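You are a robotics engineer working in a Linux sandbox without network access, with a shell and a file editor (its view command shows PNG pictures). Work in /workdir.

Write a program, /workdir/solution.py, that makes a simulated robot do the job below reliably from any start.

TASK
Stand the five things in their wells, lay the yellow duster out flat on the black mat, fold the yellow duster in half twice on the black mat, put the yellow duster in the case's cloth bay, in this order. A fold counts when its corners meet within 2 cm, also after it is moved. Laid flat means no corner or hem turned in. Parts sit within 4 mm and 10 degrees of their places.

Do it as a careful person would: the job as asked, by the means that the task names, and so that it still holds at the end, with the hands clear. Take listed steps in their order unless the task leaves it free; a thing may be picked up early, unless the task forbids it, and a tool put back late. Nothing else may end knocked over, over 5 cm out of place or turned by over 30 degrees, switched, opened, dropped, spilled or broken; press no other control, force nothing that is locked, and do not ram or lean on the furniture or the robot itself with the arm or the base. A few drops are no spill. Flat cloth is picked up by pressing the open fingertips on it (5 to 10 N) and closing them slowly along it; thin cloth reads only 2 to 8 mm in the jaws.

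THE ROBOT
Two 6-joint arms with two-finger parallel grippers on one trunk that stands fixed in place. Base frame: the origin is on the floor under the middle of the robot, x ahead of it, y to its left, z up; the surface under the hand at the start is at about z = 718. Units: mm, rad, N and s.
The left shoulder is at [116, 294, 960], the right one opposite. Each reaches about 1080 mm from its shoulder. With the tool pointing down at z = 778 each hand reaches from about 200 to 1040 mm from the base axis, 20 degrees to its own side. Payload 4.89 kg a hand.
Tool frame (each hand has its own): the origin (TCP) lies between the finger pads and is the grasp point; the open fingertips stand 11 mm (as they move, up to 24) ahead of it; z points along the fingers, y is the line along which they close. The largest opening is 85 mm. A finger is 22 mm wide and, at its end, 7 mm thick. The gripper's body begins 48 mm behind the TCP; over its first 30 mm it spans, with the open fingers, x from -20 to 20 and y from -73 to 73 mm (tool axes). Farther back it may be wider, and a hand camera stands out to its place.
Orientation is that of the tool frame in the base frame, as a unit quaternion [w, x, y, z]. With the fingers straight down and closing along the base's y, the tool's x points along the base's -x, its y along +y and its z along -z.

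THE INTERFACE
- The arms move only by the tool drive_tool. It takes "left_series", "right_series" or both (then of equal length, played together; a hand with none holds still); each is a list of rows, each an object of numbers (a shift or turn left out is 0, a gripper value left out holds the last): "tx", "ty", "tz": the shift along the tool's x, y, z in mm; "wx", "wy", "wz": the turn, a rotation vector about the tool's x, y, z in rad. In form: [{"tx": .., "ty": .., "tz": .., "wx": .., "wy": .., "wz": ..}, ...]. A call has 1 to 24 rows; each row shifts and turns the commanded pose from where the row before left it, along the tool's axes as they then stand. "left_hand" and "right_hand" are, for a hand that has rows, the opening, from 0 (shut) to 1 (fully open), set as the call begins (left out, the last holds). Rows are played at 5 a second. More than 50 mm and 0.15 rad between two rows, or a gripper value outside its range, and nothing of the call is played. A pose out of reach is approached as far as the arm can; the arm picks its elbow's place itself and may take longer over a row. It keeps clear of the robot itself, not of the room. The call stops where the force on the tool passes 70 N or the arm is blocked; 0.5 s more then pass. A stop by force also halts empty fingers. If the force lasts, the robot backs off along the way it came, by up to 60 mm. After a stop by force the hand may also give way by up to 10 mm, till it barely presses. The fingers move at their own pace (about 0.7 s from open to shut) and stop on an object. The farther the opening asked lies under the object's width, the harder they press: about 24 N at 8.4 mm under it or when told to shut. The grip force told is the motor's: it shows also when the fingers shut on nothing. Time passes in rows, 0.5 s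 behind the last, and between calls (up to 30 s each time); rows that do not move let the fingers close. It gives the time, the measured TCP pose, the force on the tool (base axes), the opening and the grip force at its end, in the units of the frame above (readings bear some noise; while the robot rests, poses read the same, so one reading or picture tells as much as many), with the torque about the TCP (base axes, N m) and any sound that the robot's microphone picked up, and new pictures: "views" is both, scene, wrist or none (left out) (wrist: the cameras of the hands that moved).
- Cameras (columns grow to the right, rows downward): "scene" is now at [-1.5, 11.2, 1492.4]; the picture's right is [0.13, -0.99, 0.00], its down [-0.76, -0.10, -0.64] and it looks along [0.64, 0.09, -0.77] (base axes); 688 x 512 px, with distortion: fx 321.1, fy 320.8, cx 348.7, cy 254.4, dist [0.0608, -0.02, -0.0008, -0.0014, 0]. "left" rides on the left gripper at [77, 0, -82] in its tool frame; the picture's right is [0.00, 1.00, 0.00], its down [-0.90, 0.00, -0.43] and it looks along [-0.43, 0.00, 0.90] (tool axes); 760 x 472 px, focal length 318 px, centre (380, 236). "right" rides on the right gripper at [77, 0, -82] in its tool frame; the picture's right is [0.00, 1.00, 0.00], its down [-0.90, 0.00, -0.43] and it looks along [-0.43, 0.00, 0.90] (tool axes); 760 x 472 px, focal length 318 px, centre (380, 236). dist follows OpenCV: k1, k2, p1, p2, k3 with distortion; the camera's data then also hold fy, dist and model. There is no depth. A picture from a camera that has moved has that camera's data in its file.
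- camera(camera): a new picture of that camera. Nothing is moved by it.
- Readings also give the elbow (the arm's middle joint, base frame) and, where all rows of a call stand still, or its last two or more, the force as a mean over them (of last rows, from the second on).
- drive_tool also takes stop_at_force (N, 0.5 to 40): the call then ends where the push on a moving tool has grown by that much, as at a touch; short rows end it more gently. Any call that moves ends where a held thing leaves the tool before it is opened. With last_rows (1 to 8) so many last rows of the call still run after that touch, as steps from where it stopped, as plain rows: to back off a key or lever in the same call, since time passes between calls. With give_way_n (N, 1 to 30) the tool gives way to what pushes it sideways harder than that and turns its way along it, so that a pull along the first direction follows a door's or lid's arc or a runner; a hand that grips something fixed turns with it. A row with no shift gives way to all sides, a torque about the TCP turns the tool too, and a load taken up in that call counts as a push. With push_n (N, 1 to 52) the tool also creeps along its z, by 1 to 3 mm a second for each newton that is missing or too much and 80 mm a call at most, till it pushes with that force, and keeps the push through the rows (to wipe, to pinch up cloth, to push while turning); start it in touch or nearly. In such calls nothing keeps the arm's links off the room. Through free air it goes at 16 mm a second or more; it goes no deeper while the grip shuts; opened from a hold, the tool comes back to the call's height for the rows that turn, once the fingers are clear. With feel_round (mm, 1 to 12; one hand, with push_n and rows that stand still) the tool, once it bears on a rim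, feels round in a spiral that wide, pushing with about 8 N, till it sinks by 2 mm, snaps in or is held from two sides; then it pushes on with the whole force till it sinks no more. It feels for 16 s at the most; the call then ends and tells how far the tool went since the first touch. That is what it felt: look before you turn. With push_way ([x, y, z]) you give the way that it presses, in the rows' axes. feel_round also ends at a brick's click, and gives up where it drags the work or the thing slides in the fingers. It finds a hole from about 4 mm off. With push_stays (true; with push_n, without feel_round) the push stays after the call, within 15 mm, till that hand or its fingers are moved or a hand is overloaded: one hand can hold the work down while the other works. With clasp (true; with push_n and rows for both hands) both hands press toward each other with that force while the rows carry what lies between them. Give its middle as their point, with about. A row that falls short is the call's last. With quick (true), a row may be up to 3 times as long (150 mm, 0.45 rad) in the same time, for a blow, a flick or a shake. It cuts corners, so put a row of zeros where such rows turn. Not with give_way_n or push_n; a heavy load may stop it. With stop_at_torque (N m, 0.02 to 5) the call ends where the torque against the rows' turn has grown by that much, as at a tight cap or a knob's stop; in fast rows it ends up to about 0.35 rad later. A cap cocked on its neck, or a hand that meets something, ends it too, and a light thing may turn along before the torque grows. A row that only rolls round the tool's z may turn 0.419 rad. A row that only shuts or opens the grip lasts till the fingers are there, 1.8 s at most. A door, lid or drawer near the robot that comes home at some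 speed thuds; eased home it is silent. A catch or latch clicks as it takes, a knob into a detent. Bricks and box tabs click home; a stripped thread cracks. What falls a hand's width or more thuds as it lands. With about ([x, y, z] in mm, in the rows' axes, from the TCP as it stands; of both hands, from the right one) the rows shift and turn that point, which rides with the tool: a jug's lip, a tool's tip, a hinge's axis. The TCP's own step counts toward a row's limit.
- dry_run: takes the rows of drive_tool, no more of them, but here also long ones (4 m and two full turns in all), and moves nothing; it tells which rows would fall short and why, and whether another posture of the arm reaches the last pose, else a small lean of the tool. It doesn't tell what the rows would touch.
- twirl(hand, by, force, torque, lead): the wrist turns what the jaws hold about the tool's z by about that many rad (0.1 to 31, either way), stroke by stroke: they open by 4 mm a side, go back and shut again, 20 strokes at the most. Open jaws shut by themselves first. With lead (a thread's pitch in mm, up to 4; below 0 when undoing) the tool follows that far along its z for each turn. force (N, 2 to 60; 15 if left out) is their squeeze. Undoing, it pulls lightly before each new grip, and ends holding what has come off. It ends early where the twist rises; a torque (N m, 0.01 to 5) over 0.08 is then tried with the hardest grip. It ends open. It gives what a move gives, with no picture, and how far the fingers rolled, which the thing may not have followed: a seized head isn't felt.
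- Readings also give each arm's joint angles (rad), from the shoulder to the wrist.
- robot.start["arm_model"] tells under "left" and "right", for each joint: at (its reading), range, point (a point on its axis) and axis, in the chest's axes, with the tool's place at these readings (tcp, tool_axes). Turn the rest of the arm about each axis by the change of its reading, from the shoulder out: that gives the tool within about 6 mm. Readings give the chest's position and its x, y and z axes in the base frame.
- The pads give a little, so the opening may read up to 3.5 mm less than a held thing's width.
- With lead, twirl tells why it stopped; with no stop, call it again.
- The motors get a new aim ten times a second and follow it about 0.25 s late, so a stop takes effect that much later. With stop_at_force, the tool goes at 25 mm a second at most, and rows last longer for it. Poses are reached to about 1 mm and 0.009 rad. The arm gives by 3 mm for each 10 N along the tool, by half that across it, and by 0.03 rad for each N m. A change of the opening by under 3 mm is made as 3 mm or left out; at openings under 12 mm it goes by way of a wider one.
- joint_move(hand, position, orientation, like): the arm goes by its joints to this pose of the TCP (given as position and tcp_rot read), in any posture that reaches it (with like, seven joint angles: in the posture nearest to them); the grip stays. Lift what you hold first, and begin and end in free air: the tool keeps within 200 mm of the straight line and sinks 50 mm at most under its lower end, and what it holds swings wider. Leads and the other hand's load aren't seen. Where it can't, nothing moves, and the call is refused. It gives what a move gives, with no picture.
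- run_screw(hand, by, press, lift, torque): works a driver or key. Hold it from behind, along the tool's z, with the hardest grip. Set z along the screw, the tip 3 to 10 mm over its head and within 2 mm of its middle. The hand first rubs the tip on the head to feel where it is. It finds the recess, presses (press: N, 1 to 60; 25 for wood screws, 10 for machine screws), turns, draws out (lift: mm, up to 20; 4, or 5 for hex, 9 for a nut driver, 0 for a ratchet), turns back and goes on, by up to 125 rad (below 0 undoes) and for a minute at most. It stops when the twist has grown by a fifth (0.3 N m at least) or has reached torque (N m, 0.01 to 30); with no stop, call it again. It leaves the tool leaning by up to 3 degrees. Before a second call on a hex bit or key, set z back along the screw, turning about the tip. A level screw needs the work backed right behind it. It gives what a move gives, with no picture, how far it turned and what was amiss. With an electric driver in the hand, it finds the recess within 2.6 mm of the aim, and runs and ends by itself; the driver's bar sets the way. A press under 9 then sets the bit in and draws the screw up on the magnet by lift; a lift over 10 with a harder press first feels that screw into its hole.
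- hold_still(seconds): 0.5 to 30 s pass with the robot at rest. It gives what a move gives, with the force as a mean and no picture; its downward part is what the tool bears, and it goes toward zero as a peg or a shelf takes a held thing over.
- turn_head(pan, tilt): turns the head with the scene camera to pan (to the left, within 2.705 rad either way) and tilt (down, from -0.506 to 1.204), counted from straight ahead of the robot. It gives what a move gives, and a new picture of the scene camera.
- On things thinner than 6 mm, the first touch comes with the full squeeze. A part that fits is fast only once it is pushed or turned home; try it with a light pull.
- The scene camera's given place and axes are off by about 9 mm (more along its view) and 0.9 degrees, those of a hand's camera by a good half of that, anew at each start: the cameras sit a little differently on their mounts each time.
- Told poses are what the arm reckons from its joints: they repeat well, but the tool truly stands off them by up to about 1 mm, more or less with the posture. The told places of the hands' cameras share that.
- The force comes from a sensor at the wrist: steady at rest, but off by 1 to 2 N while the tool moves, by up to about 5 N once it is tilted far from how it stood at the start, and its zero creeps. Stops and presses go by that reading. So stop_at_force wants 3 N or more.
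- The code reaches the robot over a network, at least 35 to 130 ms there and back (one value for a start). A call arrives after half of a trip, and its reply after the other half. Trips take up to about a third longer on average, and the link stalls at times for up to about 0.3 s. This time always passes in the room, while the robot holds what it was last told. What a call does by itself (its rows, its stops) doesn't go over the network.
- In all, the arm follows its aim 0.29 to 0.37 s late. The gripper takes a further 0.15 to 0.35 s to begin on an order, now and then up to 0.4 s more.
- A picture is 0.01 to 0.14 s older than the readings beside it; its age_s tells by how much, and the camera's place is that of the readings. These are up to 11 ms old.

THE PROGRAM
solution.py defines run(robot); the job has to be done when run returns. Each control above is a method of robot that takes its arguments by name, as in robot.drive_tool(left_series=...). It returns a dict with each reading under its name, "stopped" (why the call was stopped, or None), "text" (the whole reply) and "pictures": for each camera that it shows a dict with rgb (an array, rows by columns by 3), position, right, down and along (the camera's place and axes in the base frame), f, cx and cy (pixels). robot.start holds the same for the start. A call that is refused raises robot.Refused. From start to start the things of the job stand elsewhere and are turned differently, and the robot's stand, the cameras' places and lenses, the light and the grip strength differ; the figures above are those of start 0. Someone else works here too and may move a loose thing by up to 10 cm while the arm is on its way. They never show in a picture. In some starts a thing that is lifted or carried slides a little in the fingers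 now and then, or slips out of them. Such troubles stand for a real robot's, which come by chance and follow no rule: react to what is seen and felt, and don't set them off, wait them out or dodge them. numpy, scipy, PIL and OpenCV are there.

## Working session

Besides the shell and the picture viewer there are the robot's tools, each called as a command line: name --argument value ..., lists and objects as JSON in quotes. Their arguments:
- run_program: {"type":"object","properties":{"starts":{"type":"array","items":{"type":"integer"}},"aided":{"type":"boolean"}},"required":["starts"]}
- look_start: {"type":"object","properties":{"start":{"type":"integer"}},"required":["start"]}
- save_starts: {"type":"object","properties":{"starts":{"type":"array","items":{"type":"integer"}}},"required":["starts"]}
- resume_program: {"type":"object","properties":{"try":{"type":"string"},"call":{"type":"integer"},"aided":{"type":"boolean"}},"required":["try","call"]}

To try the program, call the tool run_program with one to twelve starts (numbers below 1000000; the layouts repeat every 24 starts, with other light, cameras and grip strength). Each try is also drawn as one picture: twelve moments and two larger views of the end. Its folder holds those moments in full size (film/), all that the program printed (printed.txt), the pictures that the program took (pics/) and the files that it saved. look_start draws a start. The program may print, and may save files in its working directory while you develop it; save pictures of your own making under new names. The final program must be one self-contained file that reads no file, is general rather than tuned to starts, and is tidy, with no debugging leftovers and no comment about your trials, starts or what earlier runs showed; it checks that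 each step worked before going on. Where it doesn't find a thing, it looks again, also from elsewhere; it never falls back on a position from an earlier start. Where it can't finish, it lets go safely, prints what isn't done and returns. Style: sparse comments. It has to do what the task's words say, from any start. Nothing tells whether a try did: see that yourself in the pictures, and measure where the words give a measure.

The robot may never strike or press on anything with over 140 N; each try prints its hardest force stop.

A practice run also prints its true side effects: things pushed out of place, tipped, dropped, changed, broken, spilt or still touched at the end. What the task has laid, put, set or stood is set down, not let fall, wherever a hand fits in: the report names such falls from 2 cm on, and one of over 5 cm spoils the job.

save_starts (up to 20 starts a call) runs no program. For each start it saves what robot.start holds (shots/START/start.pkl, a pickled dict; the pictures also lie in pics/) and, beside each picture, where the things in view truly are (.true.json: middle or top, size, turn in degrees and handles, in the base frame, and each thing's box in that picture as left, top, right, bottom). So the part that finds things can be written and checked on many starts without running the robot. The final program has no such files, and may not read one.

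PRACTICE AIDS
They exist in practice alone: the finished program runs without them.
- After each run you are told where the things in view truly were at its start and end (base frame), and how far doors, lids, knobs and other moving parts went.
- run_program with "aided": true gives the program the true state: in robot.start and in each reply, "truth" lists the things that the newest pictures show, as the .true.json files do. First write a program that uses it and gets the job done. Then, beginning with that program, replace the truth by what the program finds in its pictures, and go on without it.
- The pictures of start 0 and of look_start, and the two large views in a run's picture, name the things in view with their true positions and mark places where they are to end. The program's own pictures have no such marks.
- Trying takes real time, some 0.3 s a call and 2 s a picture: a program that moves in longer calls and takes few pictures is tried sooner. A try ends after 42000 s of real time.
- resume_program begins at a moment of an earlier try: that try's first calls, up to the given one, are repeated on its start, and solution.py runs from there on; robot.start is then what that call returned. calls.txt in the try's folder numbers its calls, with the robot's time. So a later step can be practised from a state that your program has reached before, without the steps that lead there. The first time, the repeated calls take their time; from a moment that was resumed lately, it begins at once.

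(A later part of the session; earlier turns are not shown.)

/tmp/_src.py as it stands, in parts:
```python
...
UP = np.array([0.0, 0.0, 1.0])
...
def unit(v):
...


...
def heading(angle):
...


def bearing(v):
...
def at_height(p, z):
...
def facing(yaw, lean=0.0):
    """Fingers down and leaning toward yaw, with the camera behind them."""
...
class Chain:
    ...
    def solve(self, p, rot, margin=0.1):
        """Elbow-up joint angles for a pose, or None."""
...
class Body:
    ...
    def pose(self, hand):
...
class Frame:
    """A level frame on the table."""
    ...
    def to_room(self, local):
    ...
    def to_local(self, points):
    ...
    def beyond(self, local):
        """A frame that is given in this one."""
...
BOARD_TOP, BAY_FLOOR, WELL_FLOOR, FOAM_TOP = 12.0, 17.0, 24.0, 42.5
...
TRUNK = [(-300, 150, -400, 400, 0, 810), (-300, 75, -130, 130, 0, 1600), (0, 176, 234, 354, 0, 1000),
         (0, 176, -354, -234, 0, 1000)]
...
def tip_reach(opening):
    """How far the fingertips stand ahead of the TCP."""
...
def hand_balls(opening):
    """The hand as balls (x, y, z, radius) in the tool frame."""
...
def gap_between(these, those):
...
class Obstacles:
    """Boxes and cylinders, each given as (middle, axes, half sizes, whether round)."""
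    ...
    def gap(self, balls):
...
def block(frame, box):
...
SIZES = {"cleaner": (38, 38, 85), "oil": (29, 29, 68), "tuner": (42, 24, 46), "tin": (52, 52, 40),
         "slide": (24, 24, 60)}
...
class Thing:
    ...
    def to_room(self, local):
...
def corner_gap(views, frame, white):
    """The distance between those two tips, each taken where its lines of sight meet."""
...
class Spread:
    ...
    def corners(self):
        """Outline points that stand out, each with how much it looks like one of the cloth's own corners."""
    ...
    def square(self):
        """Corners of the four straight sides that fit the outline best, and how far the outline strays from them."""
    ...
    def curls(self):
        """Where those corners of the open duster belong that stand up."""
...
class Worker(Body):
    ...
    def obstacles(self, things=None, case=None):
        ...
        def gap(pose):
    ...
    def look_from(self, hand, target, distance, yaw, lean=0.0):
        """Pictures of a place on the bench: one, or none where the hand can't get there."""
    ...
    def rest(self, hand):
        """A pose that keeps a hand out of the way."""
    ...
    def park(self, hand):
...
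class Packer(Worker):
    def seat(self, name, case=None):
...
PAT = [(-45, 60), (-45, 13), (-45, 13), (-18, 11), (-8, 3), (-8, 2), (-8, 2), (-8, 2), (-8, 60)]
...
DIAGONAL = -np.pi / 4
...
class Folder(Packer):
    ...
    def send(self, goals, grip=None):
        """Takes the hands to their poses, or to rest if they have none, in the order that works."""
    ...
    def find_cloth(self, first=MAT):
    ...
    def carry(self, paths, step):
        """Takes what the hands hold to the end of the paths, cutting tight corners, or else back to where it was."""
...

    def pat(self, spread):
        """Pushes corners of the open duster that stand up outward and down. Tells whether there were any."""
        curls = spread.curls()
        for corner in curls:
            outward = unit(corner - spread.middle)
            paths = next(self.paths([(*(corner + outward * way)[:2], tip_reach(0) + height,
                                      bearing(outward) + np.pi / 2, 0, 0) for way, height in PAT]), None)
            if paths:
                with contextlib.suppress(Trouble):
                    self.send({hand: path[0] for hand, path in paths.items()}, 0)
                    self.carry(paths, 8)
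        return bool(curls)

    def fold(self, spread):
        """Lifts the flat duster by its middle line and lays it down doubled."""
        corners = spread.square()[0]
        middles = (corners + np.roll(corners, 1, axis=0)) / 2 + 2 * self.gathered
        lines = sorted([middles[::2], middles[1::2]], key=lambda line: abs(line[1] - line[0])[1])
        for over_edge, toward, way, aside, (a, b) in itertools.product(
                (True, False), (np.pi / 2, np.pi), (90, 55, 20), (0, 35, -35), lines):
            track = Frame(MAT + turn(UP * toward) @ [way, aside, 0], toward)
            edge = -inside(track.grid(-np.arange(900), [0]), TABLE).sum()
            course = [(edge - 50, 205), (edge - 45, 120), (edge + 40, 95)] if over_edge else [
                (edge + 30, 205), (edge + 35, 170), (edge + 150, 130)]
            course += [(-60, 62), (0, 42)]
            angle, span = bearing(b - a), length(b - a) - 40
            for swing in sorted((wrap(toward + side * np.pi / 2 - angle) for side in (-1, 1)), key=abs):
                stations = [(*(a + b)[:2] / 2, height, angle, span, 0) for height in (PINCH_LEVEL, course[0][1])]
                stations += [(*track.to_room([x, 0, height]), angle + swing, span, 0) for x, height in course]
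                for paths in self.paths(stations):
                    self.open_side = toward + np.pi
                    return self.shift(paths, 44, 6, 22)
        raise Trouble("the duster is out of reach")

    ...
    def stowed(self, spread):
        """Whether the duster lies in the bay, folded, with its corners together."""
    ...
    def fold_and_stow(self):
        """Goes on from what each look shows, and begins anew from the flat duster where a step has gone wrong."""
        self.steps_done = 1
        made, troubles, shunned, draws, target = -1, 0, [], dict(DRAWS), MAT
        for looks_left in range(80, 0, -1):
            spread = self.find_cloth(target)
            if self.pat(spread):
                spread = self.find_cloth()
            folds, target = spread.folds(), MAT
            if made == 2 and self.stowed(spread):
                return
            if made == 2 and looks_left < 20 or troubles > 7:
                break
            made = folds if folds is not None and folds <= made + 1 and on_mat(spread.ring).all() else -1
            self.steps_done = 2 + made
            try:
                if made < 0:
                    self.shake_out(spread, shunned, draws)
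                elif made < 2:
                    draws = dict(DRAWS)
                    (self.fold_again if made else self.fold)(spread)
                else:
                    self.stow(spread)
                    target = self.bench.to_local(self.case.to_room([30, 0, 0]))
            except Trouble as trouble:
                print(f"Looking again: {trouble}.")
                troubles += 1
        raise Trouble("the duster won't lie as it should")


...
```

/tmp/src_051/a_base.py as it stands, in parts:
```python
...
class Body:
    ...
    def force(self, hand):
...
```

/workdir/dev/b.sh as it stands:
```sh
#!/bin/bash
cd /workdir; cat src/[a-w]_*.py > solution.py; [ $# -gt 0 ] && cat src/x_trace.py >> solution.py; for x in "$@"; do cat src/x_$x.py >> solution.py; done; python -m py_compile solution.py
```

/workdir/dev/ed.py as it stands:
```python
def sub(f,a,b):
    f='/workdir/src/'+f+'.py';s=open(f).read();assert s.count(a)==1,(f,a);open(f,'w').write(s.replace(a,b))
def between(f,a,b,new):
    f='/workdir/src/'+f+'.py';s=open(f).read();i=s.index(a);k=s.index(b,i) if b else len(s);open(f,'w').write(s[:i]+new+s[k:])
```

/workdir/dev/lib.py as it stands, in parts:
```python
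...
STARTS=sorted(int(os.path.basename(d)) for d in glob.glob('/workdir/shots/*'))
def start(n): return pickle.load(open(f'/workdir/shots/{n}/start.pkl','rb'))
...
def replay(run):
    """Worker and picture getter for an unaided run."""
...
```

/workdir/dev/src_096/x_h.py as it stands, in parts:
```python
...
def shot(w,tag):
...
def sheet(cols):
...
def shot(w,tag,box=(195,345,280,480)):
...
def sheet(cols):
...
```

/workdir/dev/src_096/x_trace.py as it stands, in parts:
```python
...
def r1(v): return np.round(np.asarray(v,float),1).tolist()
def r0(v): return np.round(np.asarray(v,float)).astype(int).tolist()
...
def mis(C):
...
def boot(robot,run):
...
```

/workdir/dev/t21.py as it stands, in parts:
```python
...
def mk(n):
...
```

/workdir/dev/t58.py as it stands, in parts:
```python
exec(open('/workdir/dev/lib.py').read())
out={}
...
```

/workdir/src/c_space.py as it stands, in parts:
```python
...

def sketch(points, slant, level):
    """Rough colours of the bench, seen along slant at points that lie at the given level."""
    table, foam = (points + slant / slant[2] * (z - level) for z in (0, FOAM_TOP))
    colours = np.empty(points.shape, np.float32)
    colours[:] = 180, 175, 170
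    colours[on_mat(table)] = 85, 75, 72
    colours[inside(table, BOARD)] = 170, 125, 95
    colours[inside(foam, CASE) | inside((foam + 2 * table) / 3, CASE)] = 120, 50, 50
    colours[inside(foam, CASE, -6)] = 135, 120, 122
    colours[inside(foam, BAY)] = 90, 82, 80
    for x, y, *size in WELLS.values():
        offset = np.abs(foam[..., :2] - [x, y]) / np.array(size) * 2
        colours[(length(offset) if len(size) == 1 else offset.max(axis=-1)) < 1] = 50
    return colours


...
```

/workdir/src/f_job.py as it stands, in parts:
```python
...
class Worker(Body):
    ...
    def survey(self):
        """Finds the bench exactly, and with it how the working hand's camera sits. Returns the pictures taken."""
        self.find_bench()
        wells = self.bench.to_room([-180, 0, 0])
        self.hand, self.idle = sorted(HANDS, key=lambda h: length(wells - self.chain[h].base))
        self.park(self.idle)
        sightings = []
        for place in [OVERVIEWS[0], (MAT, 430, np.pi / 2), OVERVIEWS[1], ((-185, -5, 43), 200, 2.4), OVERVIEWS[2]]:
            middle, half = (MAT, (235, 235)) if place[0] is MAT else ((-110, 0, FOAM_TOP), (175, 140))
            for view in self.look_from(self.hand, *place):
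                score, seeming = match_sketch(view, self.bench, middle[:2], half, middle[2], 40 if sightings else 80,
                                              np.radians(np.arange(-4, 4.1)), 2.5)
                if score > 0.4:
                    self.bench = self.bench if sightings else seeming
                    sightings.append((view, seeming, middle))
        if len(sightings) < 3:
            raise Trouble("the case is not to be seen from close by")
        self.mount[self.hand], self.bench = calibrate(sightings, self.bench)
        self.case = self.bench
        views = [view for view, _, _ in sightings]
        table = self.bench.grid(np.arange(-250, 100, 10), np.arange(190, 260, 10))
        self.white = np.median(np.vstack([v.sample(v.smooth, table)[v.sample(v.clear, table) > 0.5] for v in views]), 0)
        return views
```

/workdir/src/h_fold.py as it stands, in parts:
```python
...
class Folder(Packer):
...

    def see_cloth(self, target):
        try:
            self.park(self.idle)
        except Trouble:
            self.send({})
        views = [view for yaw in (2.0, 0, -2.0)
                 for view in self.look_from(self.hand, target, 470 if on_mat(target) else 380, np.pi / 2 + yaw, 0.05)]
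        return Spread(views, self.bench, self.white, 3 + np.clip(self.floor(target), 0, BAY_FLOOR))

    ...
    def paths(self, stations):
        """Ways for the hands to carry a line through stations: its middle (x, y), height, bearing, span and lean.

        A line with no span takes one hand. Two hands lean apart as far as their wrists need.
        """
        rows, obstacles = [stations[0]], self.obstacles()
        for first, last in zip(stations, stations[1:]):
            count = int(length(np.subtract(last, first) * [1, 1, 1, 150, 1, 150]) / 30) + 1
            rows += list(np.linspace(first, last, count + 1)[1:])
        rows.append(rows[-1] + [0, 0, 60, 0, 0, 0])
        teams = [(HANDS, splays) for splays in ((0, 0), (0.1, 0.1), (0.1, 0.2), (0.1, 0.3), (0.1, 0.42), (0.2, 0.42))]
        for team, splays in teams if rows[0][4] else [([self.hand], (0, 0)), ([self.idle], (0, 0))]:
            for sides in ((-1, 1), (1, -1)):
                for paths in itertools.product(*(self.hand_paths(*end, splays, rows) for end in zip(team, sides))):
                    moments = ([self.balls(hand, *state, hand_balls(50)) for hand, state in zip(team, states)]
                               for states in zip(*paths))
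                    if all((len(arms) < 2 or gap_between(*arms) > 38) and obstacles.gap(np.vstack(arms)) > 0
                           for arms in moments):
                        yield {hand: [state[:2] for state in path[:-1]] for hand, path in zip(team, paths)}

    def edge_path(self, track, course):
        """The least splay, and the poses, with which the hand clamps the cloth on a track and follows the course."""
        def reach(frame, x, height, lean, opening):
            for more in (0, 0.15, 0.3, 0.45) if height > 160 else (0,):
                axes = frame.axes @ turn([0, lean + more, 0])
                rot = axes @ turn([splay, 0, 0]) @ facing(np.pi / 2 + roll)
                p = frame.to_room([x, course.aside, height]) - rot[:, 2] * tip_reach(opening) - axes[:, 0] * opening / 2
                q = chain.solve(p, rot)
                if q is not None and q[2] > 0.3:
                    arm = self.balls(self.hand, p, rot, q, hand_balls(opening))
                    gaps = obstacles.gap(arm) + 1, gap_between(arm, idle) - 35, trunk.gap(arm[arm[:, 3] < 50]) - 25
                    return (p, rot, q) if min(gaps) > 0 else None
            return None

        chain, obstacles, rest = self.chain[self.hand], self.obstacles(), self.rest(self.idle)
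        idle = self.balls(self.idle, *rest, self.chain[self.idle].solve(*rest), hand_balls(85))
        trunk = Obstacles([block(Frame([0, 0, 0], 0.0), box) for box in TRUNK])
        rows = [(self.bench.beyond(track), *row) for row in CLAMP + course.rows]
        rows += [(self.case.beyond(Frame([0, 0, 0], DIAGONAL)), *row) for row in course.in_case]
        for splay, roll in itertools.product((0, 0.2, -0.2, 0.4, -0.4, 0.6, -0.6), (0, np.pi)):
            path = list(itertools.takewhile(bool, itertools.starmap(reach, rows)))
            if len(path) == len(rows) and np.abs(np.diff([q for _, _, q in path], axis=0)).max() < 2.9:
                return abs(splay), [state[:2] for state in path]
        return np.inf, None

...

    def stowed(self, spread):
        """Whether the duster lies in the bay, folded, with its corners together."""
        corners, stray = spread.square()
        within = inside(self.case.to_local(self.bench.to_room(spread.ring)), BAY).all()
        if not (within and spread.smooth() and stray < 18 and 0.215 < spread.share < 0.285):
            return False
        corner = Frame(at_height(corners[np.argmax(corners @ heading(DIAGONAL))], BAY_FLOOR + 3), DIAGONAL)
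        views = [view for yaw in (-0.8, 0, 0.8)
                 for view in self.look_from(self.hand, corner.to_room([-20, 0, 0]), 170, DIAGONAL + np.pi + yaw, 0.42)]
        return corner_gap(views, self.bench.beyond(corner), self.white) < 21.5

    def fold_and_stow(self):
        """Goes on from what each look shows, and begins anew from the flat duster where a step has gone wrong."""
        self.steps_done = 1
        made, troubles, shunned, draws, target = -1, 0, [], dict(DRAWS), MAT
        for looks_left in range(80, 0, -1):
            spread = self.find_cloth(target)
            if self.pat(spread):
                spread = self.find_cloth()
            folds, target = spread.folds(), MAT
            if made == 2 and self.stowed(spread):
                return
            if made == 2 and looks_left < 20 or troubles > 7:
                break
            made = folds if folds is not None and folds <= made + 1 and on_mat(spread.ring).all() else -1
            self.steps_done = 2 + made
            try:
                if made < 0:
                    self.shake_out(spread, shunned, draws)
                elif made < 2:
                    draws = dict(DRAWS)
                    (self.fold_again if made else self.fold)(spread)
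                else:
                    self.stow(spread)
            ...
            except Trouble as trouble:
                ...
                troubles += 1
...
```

View /workdir/dev/m1.png

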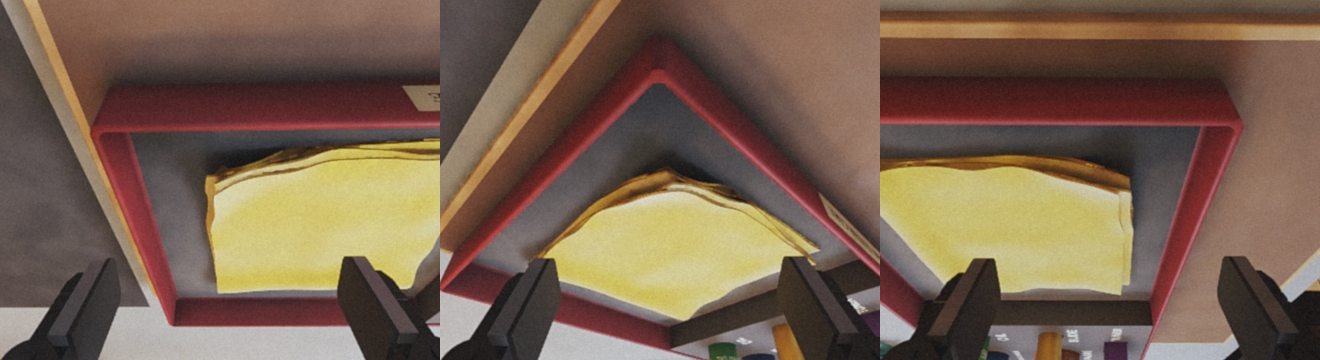

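```bash
cd /workdir && cat src/x_h.py src/x_e.py src/x_trace.py; tail -22 runs/096_start5016/calls.txt; tail -20 runs/095_start5008/solution.py
```

```text
def corners(w):
    r=w.robot.camera(camera='left');w.im=r['pictures']['left']['rgb'];return w.bench.to_local(w.robot.T['yellow duster']['own_corners'])
def press(w,h,spot,rot,o,push):
    p=w.bench.to_room(at_height(spot,tip_reach(o)+3))
    w.travel(h,p+UP*40,rot,grip=o);w.follow({h:[(p+UP*12,rot),(p+UP*5,rot),(p+UP*2,rot)]},step=20);w.jaws({h:o},rows=4,push_n=push)
def up(w,h): w.move(h,w.pose(h)[0]+UP*50,step=15)
IM=[]
def shot(w,tag):
    im=w.im[170:400,240:520,::-1].copy();cv2.putText(im,tag,(3,13),0,.45,(255,255,255));IM.append(im)
def sheet(cols):
    while len(IM)%cols: IM.append(IM[0]*0)
    cv2.imwrite('/workdir/dev/m1.png',np.vstack([np.hstack(IM[i:i+cols]) for i in range(0,len(IM),cols)]))
import os
def job():
    q=open('/workdir/dev/which').read().strip().split('\n');open('/workdir/dev/which','w').write('\n'.join(q[1:]));print(q[0]);run,rest=q[0].split(None,1);return run,eval(rest)
IM=pickle.load(open('/workdir/dev/shots.pkl','rb')) if os.path.exists('/workdir/dev/shots.pkl') else []
def shot(w,tag,box=(195,345,280,480)):
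    im=cv2.resize(w.im[box[0]:box[1],box[2]:box[3],::-1],(200,150),interpolation=cv2.INTER_AREA);cv2.putText(im,tag,(3,13),0,.45,(255,255,255));IM.append(im)
def sheet(cols):
    pickle.dump(IM,open('/workdir/dev/shots.pkl','wb'))
    while len(IM)%cols: IM.append(IM[0]*0)
    cv2.imwrite('/workdir/dev/m1.png',np.vstack([np.hstack(IM[i:i+cols]) for i in range(0,len(IM),cols)]))
def result(w,mid):
    w.park('right');w.look_from('left',mid,230,np.pi/2+.6,0.2);C=corners(w);shot(w,'M%.0f'%mis(C)[1],(56,416,140,620));print('END',r0(C),mis(C))
def slide(w,frm,a0,to,a1,o=60):
    h='left';press(w,h,frm,facing(w.bench.yaw+a0),o,6);z=w.pose(h)[0][2]
    w.move(h,at_height(w.bench.to_room(to),z),facing(w.bench.yaw+a1),step=12,swing=.1,push_n=6);up(w,h)
def tip_pose(w,x,y,z,lean,splay,side,roll,o=0):
    rot=turn(UP*(w.bench.yaw+np.pi/2))@turn([lean,0,0])@turn([0,splay*side,0])@facing(np.pi*roll)
    n=w.bench.axes@[-np.cos(lean),0,np.sin(lean)]
    return w.bench.to_room([x,y,z])-rot[:,2]*tip_reach(o)+n*o/2,rot
def flip_paths(w,y,rows,inset=24):
    ob=w.obstacles();best=(-99,None)
    def opts(h,side):
        for splay,roll in itertools.product((0.35,0.5,0.65),(0,1)):
            P=[tip_pose(w,x,y+side*(79-inset),z,l,splay,side,roll,o) for x,z,l,o in rows];Q=[w.chain[h].solve(*p,margin=.05) for p in P]
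            if all(q is not None and q[2]>.25 for q in Q) and np.abs(np.diff(Q,axis=0)).max()<1.5:
                B=[w.balls(h,*p,q,hand_balls(r[3])) for p,q,r in zip(P,Q,rows)]
                yield P,B,(splay,roll)
    for a,b in itertools.product(opts('left',-1),opts('right',1)):
        g=min(gap_between(*x) for x in zip(a[1],b[1]))
        if min(g,50)-10*(a[2][0]+b[2][0])>best[0]: best=(min(g,50)-10*(a[2][0]+b[2][0]),dict(left=a[0],right=b[0]),a[2],b[2],round(g))
    return best
def iron(w,spot,ang,steps=(25,42,56,68),push=4,h='left'):
    P=next(w.paths([(*spot[:2],27,ang+np.pi/2,0,0)]*2));h=list(P)[0]
    w.press(P,0)
    for o in steps: w.jaws({h:o},rows=3,push_n=push)
    up(w,h)
def close(w,i,tag):
    C=corners(w);v=w.look_from('left',at_height(C[i],0),170,bearing(C[i]-C.mean(0))+np.pi/2,0.5) or w.look_from('left',at_height(C[i],0),170,bearing(C[i]-C.mean(0))-np.pi/2,0.3)
    C=corners(w);shot(w,tag+' z%.0f'%C[i,2],(120,330,240,520));print(tag,r0(C[i]),end='; ')
def stroke(w,c,u,pin,z=3.5,push=0):
    for hs,ya,yb in itertools.product((HANDS,HANDS[::-1]),(0,1,2,3),(1,-1)):
        a=(w.bench.to_room(at_height(pin,24)),facing(ya*np.pi/2));ub=w.bench.axes@u
        rot=turn(np.cross(UP,ub)*.2)@facing(bearing(ub)+yb*np.pi/2);B=[(w.bench.to_room(at_height(c+u*d,hh))-rot[:,2]*24,rot) for d,hh in((-40,50),(-40,z+1.4),(8,z+1.4),(30,z+1.4),(30,50))]
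        qa=w.chain[hs[1]].solve(*a);qb=[w.chain[hs[0]].solve(*b) for b in B]
        if qa is not None and all(q is not None for q in qb) and gap_between(w.balls(hs[1],*a,qa,hand_balls(60)),w.balls(hs[0],*B[1],qb[1],hand_balls(0)))>40: break
    else: print('no reach');return
    w.send({hs[1]:(a[0]+UP*50,a[1]),hs[0]:B[0]},60);w.jaws({hs[0]:0})
    w.follow({hs[1]:[(a[0]+UP*6,a[1]),a,a]},step=15);w.jaws({hs[1]:60},rows=3,push_n=8,push_stays=True)
    w.follow({hs[0]:B[1:3]},step=10)
    if push: w.jaws({hs[0]:0},rows=10,push_n=push)
    print('under',r0(corners(w)),w.force(hs[0]));w.follow({hs[0]:B[3:]},step=10);up(w,hs[1]);w.send({})
def pat(w,c,u,push=5,rows=((-22,12),(3,10),(8,4))):
    c=at_height(c,0);P=next(w.paths([(*(c+u*d)[:2],z+24.2,bearing(u)+np.pi/2,0,0) for d,z in((rows[0][0],60),*rows)]));h=list(P)[0]
    w.send({h:P[h][0]},0);w.follow({h:[q for q in P[h] for _ in(0,1)]},step=8);print('over',r0(corners(w)),end=' ');w.jaws({h:0},rows=4,push_n=push);print('under',r0(corners(w)));up(w,h);w.send({})
def run(robot):
    run,steps=job();R,w=boot(robot,run);trace_cloth(w)
    def pic(tag,box=(130,400,200,560)): C=corners(w);shot(w,tag,box);R.say('carry',tag,r0(C-MAT))
    trace(w,'clamp',lambda *a:pic('clamp'));trace(w,'carry',lambda *a:pic('carry',(0,472,65,695)))
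    try:
        for name,*a in steps:
            if name=='set': globals().update(a[0]);continue
            if name=='track': w.track=EDGES[a[0]];w.open_side=np.radians(a[1]);continue
            mid=lambda:(corners(w),w.bench.to_local(R.T['yellow duster']['centre']))[1]
            if name=='xpat': c=corners(w).mean(0);pat(w,c,unit(at_height(c-mid(),0)),5,((-30,25),(-10,12),(-8,8)))
            else: getattr(w,name)(w.find_cloth(),*a)
            result(w,mid())
    except Trouble as e: print(e)
    sheet(6);print(''.join(l.split(None,2)[2] for l in open('trace.txt') if 'carry [' not in l and ' cloth ' not in l).replace(', ',','))


import pickle,time,traceback
NAMES={'cleaner':'gloss cleaner bottle','oil':'string oil bottle','tuner':'pocket tuner','tin':'fret paste tin','slide':'brass slide'}
def r1(v): return np.round(np.asarray(v,float),1).tolist()
def r0(v): return np.round(np.asarray(v,float)).astype(int).tolist()
class Rec:
    def __init__(s,r): s.r=r;s.log=[];s.T={};s.bal=[];s.n=0;s.f=open('trace.txt','w');s.t0=time.time()
    def __getattr__(s,k): return getattr(s.r,k)
    def say(s,*a): print(s.n,'t%.0f/%.0f'%(s.w.reading['time_s'],time.time()-s.t0),*a,file=s.f,flush=True)
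    def camera(s,**k):
        r=s.r.camera(**k);s.n+=1;s.log.append({**s.w.reading,**r,'n':s.n})
        for t in r.get('truth',[]): s.T[t['name']]=t
        return r
    def drive_tool(s,**k):
        r=s.r.drive_tool(**k);s.n+=1
        if r['stopped'] or 'feel_round' in k: s.say('   STOP',('feel ' if 'feel_round' in k else '')+(r['stopped'] or 'none')[11:70],r1(np.subtract(r['left_position'],s.w.reading['left_position'])),r['left_force'],r['right_force'])
        elif 'short' in r['text']: s.say('   SHORT',[l for l in r['text'].split('\n') if 'short' in l][0][:250])
        return r
    def save(s):
        w=s.w;pickle.dump(dict(log=s.log,mount=w.mount,bench=(w.bench.origin,w.bench.yaw),white=w.white,hand=w.hand,start={k:v for k,v in s.r.start.items()}),open('log2.pkl','wb'))
def trace(w,name,after):
    f=getattr(w,name)
    def g(*a,**k):
        try: r=f(*a,**k)
        except Trouble as e: w.robot.say('TROUBLE in',name,e);raise
        after(r,*a);return r
    setattr(w,name,g)
def trace_pack(w):
    R=w.robot
    def err(t): return r1((t.middle-R.T[NAMES[t.name]]['centre'])@w.bench.axes) if NAMES[t.name] in R.T else ''
    trace(w,'well_in',lambda r,*a:R.say('well',r1(w.bench.to_local(r.middle)[:2]-WELLS[r.name][:2]),r1(np.degrees(w.case.yaw-w.bench.yaw))))
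    trace(w,'find',lambda r,v,n,*a:R.say('found',n,round(r[0],2),*(r0(w.bench.to_local(r[1].middle)),'tilt',r0(np.degrees(np.arccos(min(1,r[1].axes[2,2])))),'err',err(r[1]),r[1].sunk) if r[1] else ()))
    trace(w,'pick',lambda r,n,pose,o,wd:R.say('picked',n,'lean',r0(np.degrees(np.arccos(-pose[1][2,2]))),'open',o,w.width(w.hand),'held',r1(r.middle),r1(np.degrees(r.axes[:2,2]))))
    trace(w,'in_hand',lambda r,*a:R.say('in_hand',r1(r[0].middle),r1(np.degrees(r[0].axes[:2,2])),'err',err(r[0].moved(*r[1].tool)),R.T.get(NAMES[r[0].name],{}).get('tilt')))
    trace(w,'lower',lambda r,pose,*a:R.say('lowered',r,r1((w.pose(w.hand)[0]-pose[0])@w.bench.axes),w.force(w.hand)))
def mis(C):
    D=length(C[:,None]-C);return r1([min(max(D[0,1],D[2,3]),max(D[0,3],D[1,2])),D.max()])
def trace_cloth(w):
    R=w.robot;R.k=0;w.chosen=None
    def seen(S,*a):
        d=R.T.get('yellow duster');R.k+=1
        for r in R.log: r.setdefault('k',R.k)
        R.say('cloth',R.k,S.folds(),'area %.3f stray %.1f'%(S.share,S.square()[1]),r0(length(S.square()[0]-np.roll(S.square()[0],1,0))),d and (r0(w.bench.to_local(d['own_corners'])-MAT),d['lies_open'],r0(d['top_z']-w.bench.origin[2]),mis(np.array(d['own_corners']))))
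    for r in R.log: r['k']=0
    trace(w,'see_cloth',seen)
    def pinched(r,P,*a): R.say('pinch',[(h[0],r0(w.bench.to_local(w.pose(h)[0])-MAT),w.width(h)) for h in P])
    jw=w.jaws
    def jaws(o,rows=1,**k):
        r=jw(o,rows,**k)
        if rows==5 and 'push_n' in k: pinched(0,o)
        return r
    w.jaws=jaws
    def clamped(P,*a): pinched(0,[w.hand]);R.say('carry splay',round(np.degrees(w.track.yaw)),r0(np.degrees(np.arcsin(P[0][1][:,2]@w.bench.axes@w.track.axes[:,1]))))
    trace(w,'clamp',clamped)
    trace(w,'far_end_shift',lambda r:R.say('carry aimed',r1(r@w.bench.axes@w.track.axes[:,0]),'yellow duster' in R.T and r0(w.track.to_local(w.bench.to_local(R.T['yellow duster']['own_corners'])))))
    for n in('send',): trace(w,n,lambda *a:0)
    trace(w,'shake_out',lambda r,*a:R.say('draw',round(np.degrees(bearing(w.gathered))),1));trace(w,'pat',lambda r,S:r and R.say('fold pat%d'%len(S.curls())));[trace(w,n,lambda r,S,*a,n=n:R.say('fold',n,*a)) for n in('fold','fold_again','stow')]
    trace(w,'carry',lambda r,P,*a:R.say('carry',[(h[0],r0(w.bench.to_local(w.pose(h)[0])-MAT),r0(max(np.degrees(np.arccos(min(1,-q[2,2]))) for p,q in P[h]))) for h in P]))
def boot(robot,run):
    D=pickle.load(open('/workdir/runs/%s/log2.pkl'%run,'rb'))
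    robot.start.setdefault('arm_model',D['start']['arm_model'])
    R=Rec(robot);w=R.w=Folder(R);w.mount=D['mount'];w.bench=w.case=Frame(*D['bench']);w.white=D['white'];w.hand=D['hand'];w.idle=HANDS[w.hand=='left']
    return R,w
def tc(w): return w.bench.to_local(w.robot.T['yellow duster']['own_corners'])*[1,1,0]
def closeups(w):
    def more(S,*a):
        if S.share<.56 and S.square()[1]<12 and (S.folds() or not on_mat(S.middle)):
            w.robot.k+=.5;[w.look_from(w.hand,S.middle,230 if S.share<.4 else 300,np.pi/2+yaw,0.15) for yaw in(-2,0,2)*bool(on_mat(S.middle))*(S.share<.4)]
            if not on_mat(S.middle): c=max(S.square()[0],key=lambda c:c[0]-c[1]);[w.look_from(w.hand,c+[-15,15,20],170,np.radians(yaw),.42) for yaw in(90,135,180)]
            for r in w.robot.log: r.setdefault('k',w.robot.k)
            w.robot.k=int(w.robot.k)
    trace(w,'see_cloth',more)
275 617.2 s drive_tool
276 622.9 s drive_tool
277 623.8 s drive_tool
278 624.8 s drive_tool
279 625.0 s camera
280 629.6 s drive_tool
281 630.6 s drive_tool
282 630.7 s camera
283 634.9 s drive_tool
284 635.9 s drive_tool
285 636.1 s camera
286 640.9 s drive_tool
287 641.9 s drive_tool
288 642.0 s camera
289 644.5 s drive_tool
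290 645.5 s drive_tool
291 645.5 s camera
292 648.0 s drive_tool
293 649.0 s drive_tool
294 649.1 s camera
295 653.0 s drive_tool
296 654.0 s drive_tool
    while len(out)<45 and time.time()-t0<600:
        row=np.array([MAT[0]+rng.uniform(-150,280),MAT[1]+rng.uniform(-280,150),rng.uniform(130,400),rng.uniform(0,np.pi),rng.uniform(100,260),rng.choice([0,0,.5,-.5])])
        P=next(w.paths([row]),None)
        if not P: continue
        try: w.send({h:p[0] for h,p in P.items()},0)
        except Trouble: continue
        B={h:w.balls(h,*w.pose(h),w.joints(h),hand_balls(0)) for h in HANDS}
        def near(a,b):
            G=length(a[:,None,:3]-b[:,:3])-a[:,3:]-b[:,3];return G.min(),*np.unravel_index(G.argmin(),G.shape)
        g,i,j=near(B['left'],B['right']);p,rot=w.pose('right');nh=len(hand_balls(0))
        for d in unit(B['left'][i,:3]-B['right'][j,:3]),unit(B['left'][nh+11,:3]-B['right'][-1,:3]):
            r=robot.dry_run(right_series=[dict(zip(ROW,(rot.T@d*(8+g/24)).tolist()))]*24)
            m=re.search(r'row (\d+): the arm would meet the other arm; short by ([\d.]+)',r['text'])
            if not out: print(r['text'][:300])
            if m:
                q=p+d*((8+g/24)*int(m[1])-float(m[2]));s=w.chain['right'].solve(q,rot,-1)
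                if s is not None:
                    a=near(B['left'],w.balls('right',q,rot,s,hand_balls(0)));out.append((round(a[0]),int(a[1]-nh),int(a[2]-nh)))
            else: out.append((999,))
    print(sorted(o for o in out if o[0]<999))
```

```bash
cd /workdir && mkdir -p dev/cal && cat > dev/mkcal.py <<'E'
exec(open('/workdir/dev/lib.py').read())
for run in sys.argv[1:]:
    w,pic=replay(run)
    pickle.dump(dict(mount=w.mount,bench=(w.bench.origin,w.bench.yaw),white=w.white,hand=w.hand,start={k:v for k,v in w.robot.start.items() if k!='pictures'}),open('/workdir/runs/%s/log2.pkl'%run,'wb'))
    print(run,[l.split()[0] for l in open('/workdir/runs/%s/calls.txt'%run) if 'camera' in l][-7:])
E
python dev/mkcal.py 096_start5016 092_start5007 092_start5011 092_start5004
python - <<'E'
exec(open('/workdir/dev/ed.py').read())
sub('x_trace',",r1((w.pose(w.hand)[0]-pose[0])@w.bench.axes),w.force(w.hand)))",",r1((w.pose(w.hand)[0]-pose[0])@w.bench.axes)))")
between('h_fold','    def pat(self','    def fold(self','''    def pat(self, corner, outward):
        """Pushes a corner that stands up outward and down."""
        paths = next(self.paths([(*(corner + outward * way + UP * (tip_reach(0) + height)),
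                                  bearing(outward) + np.pi / 2, 0, 0) for way, height in PAT]), None)
        if paths:
            with contextlib.suppress(Trouble):
                self.send({hand: path[0] for hand, path in paths.items()}, 0)
                self.carry(paths, 8)

''')
sub('h_fold','''            if self.pat(spread):
                spread = self.find_cloth()
''','''            if curls := spread.curls():
                for corner in curls:
                    self.pat(corner, unit(corner - spread.middle))
                spread = self.find_cloth()
''')
E
cat > src/x_r.py <<'E'
def run(robot):
    run,steps=job();R,w=boot(robot,run);w.things={k:w.seat(k) for k in SIZES}
    S=w.find_cloth(np.array([30.,0,0]));c=S.square()[0];corner=Frame(at_height(c[np.argmax(c @ heading(DIAGONAL))], BAY_FLOOR + 3), DIAGONAL)
    def see(tag):
        views=[view for yaw in (-0.8, 0.8, 0) for view in w.look_from(w.hand, corner.to_room([-20, 0, 0]), 170, DIAGONAL + np.pi + yaw, 0.42)]
        C=corners(w);shot(w,tag,(120,330,240,520));print(tag,round(corner_gap(views, w.bench.beyond(corner), w.white),1),mis(C)[1],r0(corner.to_local(C)))
    see('before')
    for dx,dz in steps:
        w.pat(corner.to_room([dx,0,dz]),heading(DIAGONAL));see('%g %g'%(dx,dz))
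    sheet(6)
E
rm -f dev/shots.pkl; echo '096_start5016 [(-4,5),(0,3),(0,0)]' > dev/which; dev/b.sh h r
```

```text
096_start5016 ['260', '279', '282', '285', '288', '291', '294']
092_start5007 ['1603', '1622', '1625', '1628', '1631', '1634', '1637']
092_start5011 ['268', '286', '289', '292', '295', '298', '301']
092_start5004 ['238', '257', '260', '263', '266', '269', '272']
```

resume_program --try "096_start5016" --call 285 --aided true

```text
start 5016: the program ran to its end; ended at 743 s after 60 calls; force stops 0; side effects: none; picture: runs/098_start5016/film.png
truly, at the start (base frame, mm): brass slide middle [732.0, 296.0, 753.0], turned -53.0 degrees; fret paste tin middle [839.0, 545.0, 743.0], turned -25.0 degrees; pocket tuner middle [684.0, 355.0, 746.0], turned -10.0 degrees; gloss cleaner bottle middle [836.0, 437.0, 765.0], turned -57.0 degrees; string oil bottle middle [755.0, 453.0, 757.0], turned 154.0 degrees; yellow duster middle [658.0, 19.0, 728.0], its own corners [[586.0, -24.0, 712.0], [665.0, 39.0, 712.0], [799.0, 54.0, 712.0], [643.0, -82.0, 712.0]], 31% lying open; black mat top [631.0, 11.0, 711.0], turned 49.0 degrees; case's cloth bay top [895.0, 266.0, 728.0], turned -131.0 degrees; care case job board middle [897.0, 357.0, 717.0], turned -131.0 degrees
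truly, at the end (base frame, mm): brass slide middle [981.0, 383.0, 765.0], turned -4.0 degrees; fret paste tin middle [1027.0, 437.0, 755.0], turned -5.0 degrees; pocket tuner middle [957.0, 456.0, 758.0], turned 49.0 degrees; gloss cleaner bottle middle [1087.0, 388.0, 777.0], turned -78.0 degrees; string oil bottle middle [1041.0, 335.0, 769.0], turned 148.0 degrees; yellow duster middle [888.0, 269.0, 731.0], its own corners [[784.0, 258.0, 731.0], [801.0, 260.0, 729.0], [788.0, 256.0, 743.0], [785.0, 261.0, 739.0]], 26% lying open; black mat top [631.0, 11.0, 711.0], turned 49.0 degrees; case's cloth bay top [895.0, 266.0, 728.0], turned -131.0 degrees; care case job board middle [897.0, 357.0, 717.0], turned -131.0 degrees; care case middle [941.0, 319.0, 739.0], turned -131.0 degrees
truly, parts that move: cassette winder crank turns from 0 (shut) to 360 (open) degrees: -0 at the start, -0 to -0 on the way, -0 at the end
096_start5016 [(-4,5),(0,3),(0,0)]
before 12.6 22.6 [[-5, 0, 14], [-15, -2, 0], [-11, 1, 22], [-7, -4, 20]]
-4 5 16.2 19.2 [[-2, -1, 2], [-19, -2, 0], [-8, 2, 15], [-4, -4, 12]]
0 3 15.4 19.6 [[-2, -1, 2], [-19, -2, 0], [-7, 2, 15], [-3, -4, 11]]
0 0 17.0 19.5 [[1, -1, 2], [-16, -2, 0], [-3, 1, 14], [0, -4, 10]]
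```

View /workdir/dev/m1.png

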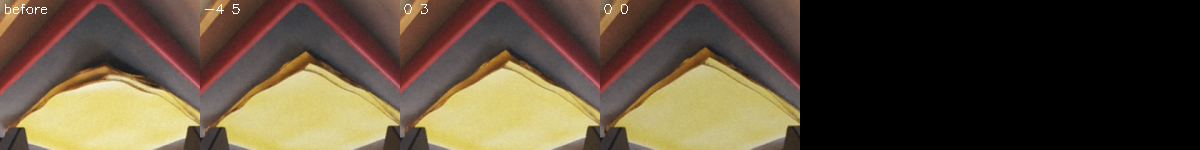

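```bash
cd /workdir && printf '092_start5011 [(-2,3),(2,0)]\n092_start5004 [(-2,3),(2,0)]\n' > dev/which
```

```text
(no output)
```

resume_program --try "092_start5011" --call 292 --aided true

```text
start 5011: the program ran to its end; ended at 799 s after 48 calls; force stops 0; side effects: none; picture: runs/099_start5011/film.png
truly, at the start (base frame, mm): brass slide middle [828.0, 182.0, 757.0], turned -76.0 degrees; fret paste tin middle [875.0, 287.0, 747.0], turned -55.0 degrees; pocket tuner middle [709.0, 140.0, 750.0], turned 137.0 degrees; gloss cleaner bottle middle [1013.0, 349.0, 758.0], turned -85.0 degrees; string oil bottle middle [697.0, 60.0, 761.0], turned 64.0 degrees; yellow duster middle [600.0, -179.0, 731.0], its own corners [[518.0, -243.0, 716.0], [579.0, -145.0, 716.0], [731.0, -124.0, 716.0], [604.0, -278.0, 716.0]], 32% lying open; black mat top [574.0, -197.0, 716.0], turned 39.0 degrees; case's cloth bay top [879.0, 7.0, 732.0], turned -141.0 degrees; care case job board middle [897.0, 96.0, 721.0], turned -141.0 degrees; coiled lead middle [815.0, -504.0, 1276.0], turned -141.0 degrees; care case middle [933.0, 51.0, 743.0], turned -141.0 degrees; coiled lead middle [808.0, -638.0, 1126.0], turned -51.0 degrees
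truly, at the end (base frame, mm): brass slide middle [981.0, 106.0, 769.0], turned -55.0 degrees; fret paste tin middle [1037.0, 150.0, 759.0], turned -67.0 degrees; pocket tuner middle [970.0, 183.0, 762.0], turned 39.0 degrees; gloss cleaner bottle middle [1087.0, 92.0, 782.0], turned -145.0 degrees; string oil bottle middle [1032.0, 48.0, 773.0], turned 74.0 degrees; yellow duster middle [872.0, 9.0, 736.0], its own corners [[768.0, 12.0, 735.0], [771.0, 12.0, 733.0], [770.0, 12.0, 746.0], [770.0, 15.0, 744.0]], 26% lying open; black mat top [574.0, -197.0, 716.0], turned 39.0 degrees; case's cloth bay top [876.0, 5.0, 732.0], turned -141.0 degrees; care case job board middle [897.0, 96.0, 721.0], turned -141.0 degrees; care case middle [931.0, 49.0, 743.0], turned -141.0 degrees; coiled lead middle [808.0, -638.0, 1126.0], turned -51.0 degrees; coiled lead middle [815.0, -504.0, 1276.0], turned -141.0 degrees
truly, parts that move: cassette winder crank turns from 0 (shut) to 360 (open) degrees: -0 at the start, -0 to -0 on the way, -0 at the end
092_start5011 [(-2,3),(2,0)]
before 14.4 15.1 [[-1, 0, 1], [-3, 0, -1], [-4, -1, 14], [-2, -3, 11]]
-2 3 12.5 13.0 [[-1, 0, 1], [-3, 0, -1], [-3, 0, 12], [-2, -3, 10]]
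2 0 12.6 13.0 [[0, 0, 1], [-3, 0, -1], [-2, 0, 12], [-1, -3, 10]]
```

resume_program --try "092_start5004" --call 263 --aided true

```text
start 5004: the program ran to its end; ended at 678 s after 48 calls; force stops 0; side effects: none; picture: runs/100_start5004/film.png
truly, at the start (base frame, mm): brass slide middle [699.0, 383.0, 745.0], turned 160.0 degrees; fret paste tin middle [805.0, 353.0, 747.0], turned -38.0 degrees; pocket tuner middle [886.0, 566.0, 738.0], turned 89.0 degrees; gloss cleaner bottle middle [728.0, 332.0, 770.0], turned -155.0 degrees; string oil bottle middle [882.0, 448.0, 761.0], turned -28.0 degrees; yellow duster middle [613.0, -54.0, 734.0], its own corners [[553.0, -117.0, 716.0], [619.0, -45.0, 716.0], [722.0, 18.0, 716.0], [616.0, -136.0, 718.0]], 31% lying open; black mat top [597.0, -79.0, 715.0], turned 49.0 degrees; case's cloth bay top [862.0, 174.0, 732.0], turned -131.0 degrees
truly, at the end (base frame, mm): brass slide middle [948.0, 291.0, 769.0], turned 150.0 degrees; fret paste tin middle [996.0, 345.0, 759.0], turned -17.0 degrees; pocket tuner middle [925.0, 364.0, 762.0], turned 49.0 degrees; gloss cleaner bottle middle [1054.0, 296.0, 782.0], turned -125.0 degrees; string oil bottle middle [1008.0, 243.0, 773.0], turned 3.0 degrees; yellow duster middle [859.0, 176.0, 736.0], its own corners [[757.0, 164.0, 735.0], [758.0, 165.0, 733.0], [757.0, 162.0, 743.0], [753.0, 165.0, 740.0]], 26% lying open; black mat top [597.0, -79.0, 715.0], turned 49.0 degrees; case's cloth bay top [862.0, 174.0, 732.0], turned -131.0 degrees; care case job board middle [864.0, 265.0, 721.0], turned -131.0 degrees; care case middle [908.0, 227.0, 743.0], turned -131.0 degrees; coiled lead middle [904.0, -473.0, 1125.0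], turned -41.0 degrees
truly, parts that move: cassette winder crank turns from 0 (shut) to 360 (open) degrees: -0 at the start, -0 to -0 on the way, -0 at the end
092_start5004 [(-2,3),(2,0)]
before 13.4 13.2 [[-4, 0, 1], [-5, 0, -1], [-5, 2, 12], [-1, -1, 9]]
-2 3 8.2 10.2 [[-4, 0, 1], [-5, 0, -1], [-4, 2, 9], [0, 0, 7]]
2 0 7.8 10.5 [[-2, 1, 1], [-3, 0, -1], [-2, 3, 9], [2, -1, 6]]
```

```bash
cd /workdir && python - <<'E'
exec(open('/workdir/dev/ed.py').read())
sub('h_fold','''    def stowed(self, spread):
        """Whether the duster lies in the bay, folded, with its corners together."""''','''    def settle(self, spread):
        """Pats down the duster's corners in the bay. Tells whether it then lies there folded, with them together."""''')
sub('h_fold','''BAY_FLOOR + 3), DIAGONAL)
''','''BAY_FLOOR + 3), DIAGONAL)
        self.pat(corner.to_room([-2, 0, 3]), heading(DIAGONAL))
        self.make_room()
''')
sub('h_fold','self.white) < 21.5','self.white) < 20')
sub('h_fold','self.stowed(spread)','self.settle(spread)')
sub('h_fold','''    def see_cloth(self, target):
        try:
            self.park(self.idle)
        except Trouble:
            self.send({})
''','''    def make_room(self):
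        try:
            self.park(self.idle)
        except Trouble:
            self.send({})

    def see_cloth(self, target):
        self.make_room()
''')
sub('h_fold','''                    if all((len(arms) < 2 or gap_between(*arms) > 38) and obstacles.gap(np.vstack(arms)) > 0
                           for arms in moments):''','''                    if all(obstacles.gap(np.vstack(arms)) > 0 and own_gap(*arms) > 0 for arms in moments):''')
sub('h_fold','''                    gaps = obstacles.gap(arm) + 1, gap_between(arm, idle) - 35, trunk.gap(arm[arm[:, 3] < 50]) - 25
                    return (p, rot, q) if min(gaps) > 0 else None''','''                    return (p, rot, q) if obstacles.gap(arm) > -1 and own_gap(arm, idle) > -3 else None''')
sub('h_fold','''        trunk = Obstacles([block(Frame([0, 0, 0], 0.0), box) for box in TRUNK])
''','')
sub('c_space','''def sketch(points''','''def own_gap(*arms):
    """The room that arms have beyond what the robot keeps between its parts."""
    balls = np.vstack(arms)
    trunk = Obstacles([block(Frame([0, 0, 0], 0.0), box) for box in TRUNK])
    return min(trunk.gap(balls[balls[:, 3] < 50]) - 25, gap_between(*arms) - 38 if len(arms) > 1 else np.inf)


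def sketch(points''')
sub('f_job','''        self.park(self.idle)
        sightings''','''        with contextlib.suppress(Trouble):
            self.park(self.idle)
        sightings''')
E
K=20:29,20:32,20:35,20:56,20:92,20:101,20:104,20:110,20:119,07:45,07:48,07:88,09:41,09:44,09:71
(timeout 570 python dev/kin.py $K 5016 5003 5008 5020 > /tmp/o1 &  timeout 570 python dev/kin.py 07:48,09:71,07:88,20:110,20:29 5013 > /tmp/o2; wait); cat /tmp/o1 /tmp/o2
```

```text
5016: 105/51S 246/51S 130/55S 129/51S 142/5W 162/5W 205/0W 229/0N 228/0N 246/0W 273/0F 206/5W 182/0N 233/0W 276/0F 15 s
5003: 105/11N 246/0W 130/24W 129/5N 142/11W 162/5W 205/0W 229/0N 228/0N 246/0W 273/0F 206/5W 106/24W 233/0W 276/0F 26 s
5008: 108/55S 246/0S 136/5W 132/55S 142/5W 158/0W 205/0W 229/51N 228/51N 246/0W 273/0F 241/0W 186/51N 233/0W 276/0F 44 s
5020: 108/55N 174/51W 0/0N 101/55N 0/0W 155/55S 209/51N 232/51N 232/51N 198/51W 273/0F 178/51W 186/51N 186/51W 276/0F 234 s
5013: 273/0F !or the hands 0/0W 232/51!or the hands 0/0W 199 s
```

```bash
cd /workdir && timeout 550 python dev/t64.py 5013 07:48,09:71,20:110
```

```text
07:48 left
['273/0', 'F']
09:71 left
   fail right [510. 134. 831.] [ 0.7   0.69  1.45  2.15  1.57 -0.96] 3 176 -> [ 480. -560. 1080.] [-0.63 -0.16  1.87  1.72  1.57 -0.63] 82 429 other [486. 406. 831.]
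   fail right [510. 134. 831.] [ 0.7   0.69  1.45  2.15  1.57 -0.96] 3 260 -> [ 480. -560. 1080.] [-0.63 -0.16  1.87  1.72  1.57 -0.63] 82 391 other [ 480.  560. 1080.]
   fail right [510. 134. 831.] [ 0.7   0.69  1.45  2.15  1.57 -0.96] 3 260 -> [ 480. -560. 1080.] [-0.63 -0.16  1.87  1.72  1.57 -0.63] 82 391 other [ 480.  560. 1080.]
   fail right [510. 134. 831.] [ 0.7   0.69  1.45  2.15  1.57 -0.96] 3 260 -> [ 480. -560. 1080.] [-0.63 -0.16  1.87  1.72  1.57 -0.63] 82 391 other [ 480.  560. 1080.]
   fail right [510. 134. 831.] [ 0.7   0.69  1.45  2.15  1.57 -0.96] 3 260 -> [ 480. -560. 1080.] [-0.63 -0.16  1.87  1.72  1.57 -0.63] 82 391 other [ 480.  560. 1080.]
   fail right [510. 134. 831.] [ 0.7   0.69  1.45  2.15  1.57 -0.96] 3 260 -> [ 480. -560. 1080.] [-0.63 -0.16  1.87  1.72  1.57 -0.63] 82 391 other [ 480.  560. 1080.]
   fail right [510. 134. 831.] [ 0.7   0.69  1.45  2.15  1.57 -0.96] 3 260 -> [ 480. -560. 1080.] [-0.63 -0.16  1.87  1.72  1.57 -0.63] 82 391 other [ 480.  560. 1080.]
['!or the hands']
20:110 left
   fail right [ 480. -560. 1080.] [-0.63 -0.16  1.87  1.72  1.57 -0.63] 82 412 -> [460. 144. 825.] [0.77 0.64 1.61 2.34 1.61 0.43] 35 90 other [679. 222. 825.]
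   fail right [ 480. -560. 1080.] [-0.63 -0.16  1.87  1.72  1.57 -0.63] 82 391 -> [460. 144. 825.] [0.77 0.64 1.61 2.34 1.61 0.43] 35 203 other [ 480.  560. 1080.]
   fail right [ 480. -560. 1080.] [-0.63 -0.16  1.87  1.72  1.57 -0.63] 82 412 -> [460. 144. 825.] [0.77 0.64 1.61 2.34 1.61 0.43] 35 90 other [679. 222. 825.]
['232/51', '!or the hands']
```

```bash
cd /workdir && cat > dev/t65.py <<'E'
exec(open('/workdir/dev/t21.py').read().split('\nif __name')[0])
for n in (5013,5020):
    w=mk(n);O=w.obstacles();c=w.chain['right']
    def g(pose):
        q=c.solve(*pose)
        if q is None: return -999
        b=w.balls('right',*pose,q,hand_balls(85));return round(min(O.gap(b),own_gap(b)))
    for z in (1000,1080,1180):
      for x in (240,280,320,380):
        print(n,z,x,[g((np.array([x,-y,z]),facing(0.))) for y in (560,400,300,250,200,150,100,50)])
E
python dev/t65.py
```

```text
5013 1000 240 [-74, -999, 27, 27, 27, 31, 20, 18]
5013 1000 280 [-17, 49, 40, 40, 46, 61, 51, 53]
5013 1000 320 [38, 64, 41, 36, 32, 43, 56, 34]
5013 1000 380 [108, 15, -19, -24, -28, 0, 9, -12]
5013 1080 240 [-69, -999, 63, 63, 54, 31, 20, 18]
5013 1080 280 [-19, 52, 91, 87, 78, 61, 51, 53]
5013 1080 320 [31, 71, 52, 47, 43, 50, 69, 56]
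5013 1080 380 [97, 15, -8, -13, -17, 0, 18, 15]
5013 1180 240 [-48, -999, 101, 82, 54, 31, 20, 18]
5013 1180 280 [-4, 64, 95, 91, 78, 61, 51, 53]
5013 1180 320 [41, 75, 56, 52, 48, 55, 69, 61]
5013 1180 380 [100, 16, 4, 0, -3, 2, 18, 15]
5020 1000 240 [-74, -999, 27, 27, 27, 31, 20, 18]
5020 1000 280 [-17, 49, 40, 40, 46, 61, 51, 53]
5020 1000 320 [38, 15, 16, 43, 62, 46, 43, 53]
5020 1000 380 [1, -45, -22, -4, 21, -2, 6, 21]
5020 1080 240 [-70, -999, 63, 63, 54, 31, 20, 18]
5020 1080 280 [-19, 52, 63, 81, 78, 61, 51, 53]
5020 1080 320 [31, 25, 26, 43, 73, 66, 53, 53]
5020 1080 380 [1, -35, -22, -4, 25, 23, 6, 21]
5020 1180 240 [-49, -999, 102, 82, 54, 31, 20, 18]
5020 1180 280 [-4, 64, 68, 82, 78, 61, 51, 53]
5020 1180 320 [41, 32, 33, 44, 72, 72, 54, 54]
5020 1180 380 [1, -18, -19, -2, 18, 23, 8, 22]
```

```bash
cd /workdir && python - <<'E'
exec(open('/workdir/dev/ed.py').read())
between('f_job','    def rest(self','    def park(','''    def rest(self, hand):
        """A pose that keeps a hand out of the way: out to its side, or drawn in if the post stands there."""
        chain = self.chain[hand]
        poses = [(np.array([x, np.sign(chain.base[1]) * y, 1080]), facing(0.0))
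                 for x, y in ((480, 560), (420, 300), (285, 260))]
        swept = np.vstack([self.balls(hand, *pose, chain.solve(*pose), hand_balls(85)) for pose in poses])
        return poses[0 if self.obstacles().gap(swept) > 20 else -1]

''')
E
cat > dev/t66.py <<'E'
exec(open('/workdir/dev/t21.py').read().split('\nif __name')[0])
print([(n,round(np.degrees(w.bench.yaw))) for n in STARTS for w in [mk(n)] if w.rest('right')[0][0]<300])
E
python dev/t66.py
K=20:29,20:32,20:35,20:56,20:92,20:101,20:104,20:110,20:119,07:45,07:48,07:88,09:41,09:44,09:71
(timeout 560 python dev/kin.py $K 2009 100 > /tmp/o1 &  timeout 560 python dev/kin.py 07:48,09:71,07:88,20:110,20:29,20:32,20:104,07:45,09:41,09:44 5013 > /tmp/o2; wait); cat /tmp/o1 /tmp/o2
```

```text
[(100, -175), (2009, -174), (2034, -180), (5013, -175), (5020, -175)]
2009: 108/55N 174/51W 0/0N 101/55N 0/0W 155/55S 209/51N 232/51N 232/51N 198/51W 273/0F 178/51W 186/51N 186/51W 276/0F 232 s
100: 108/55N 174/51W 0/0N 101/55N 0/0W 155/55S 209/51N 232/51N 232/51N 198/51W 273/0F 178/51W 186/51N 186/51W 276/0F 278 s
5013: 273/0F 276/0F 0/0W 232/51N 0/0W 0/0W 207/51S 246/51S 0/0N 
```

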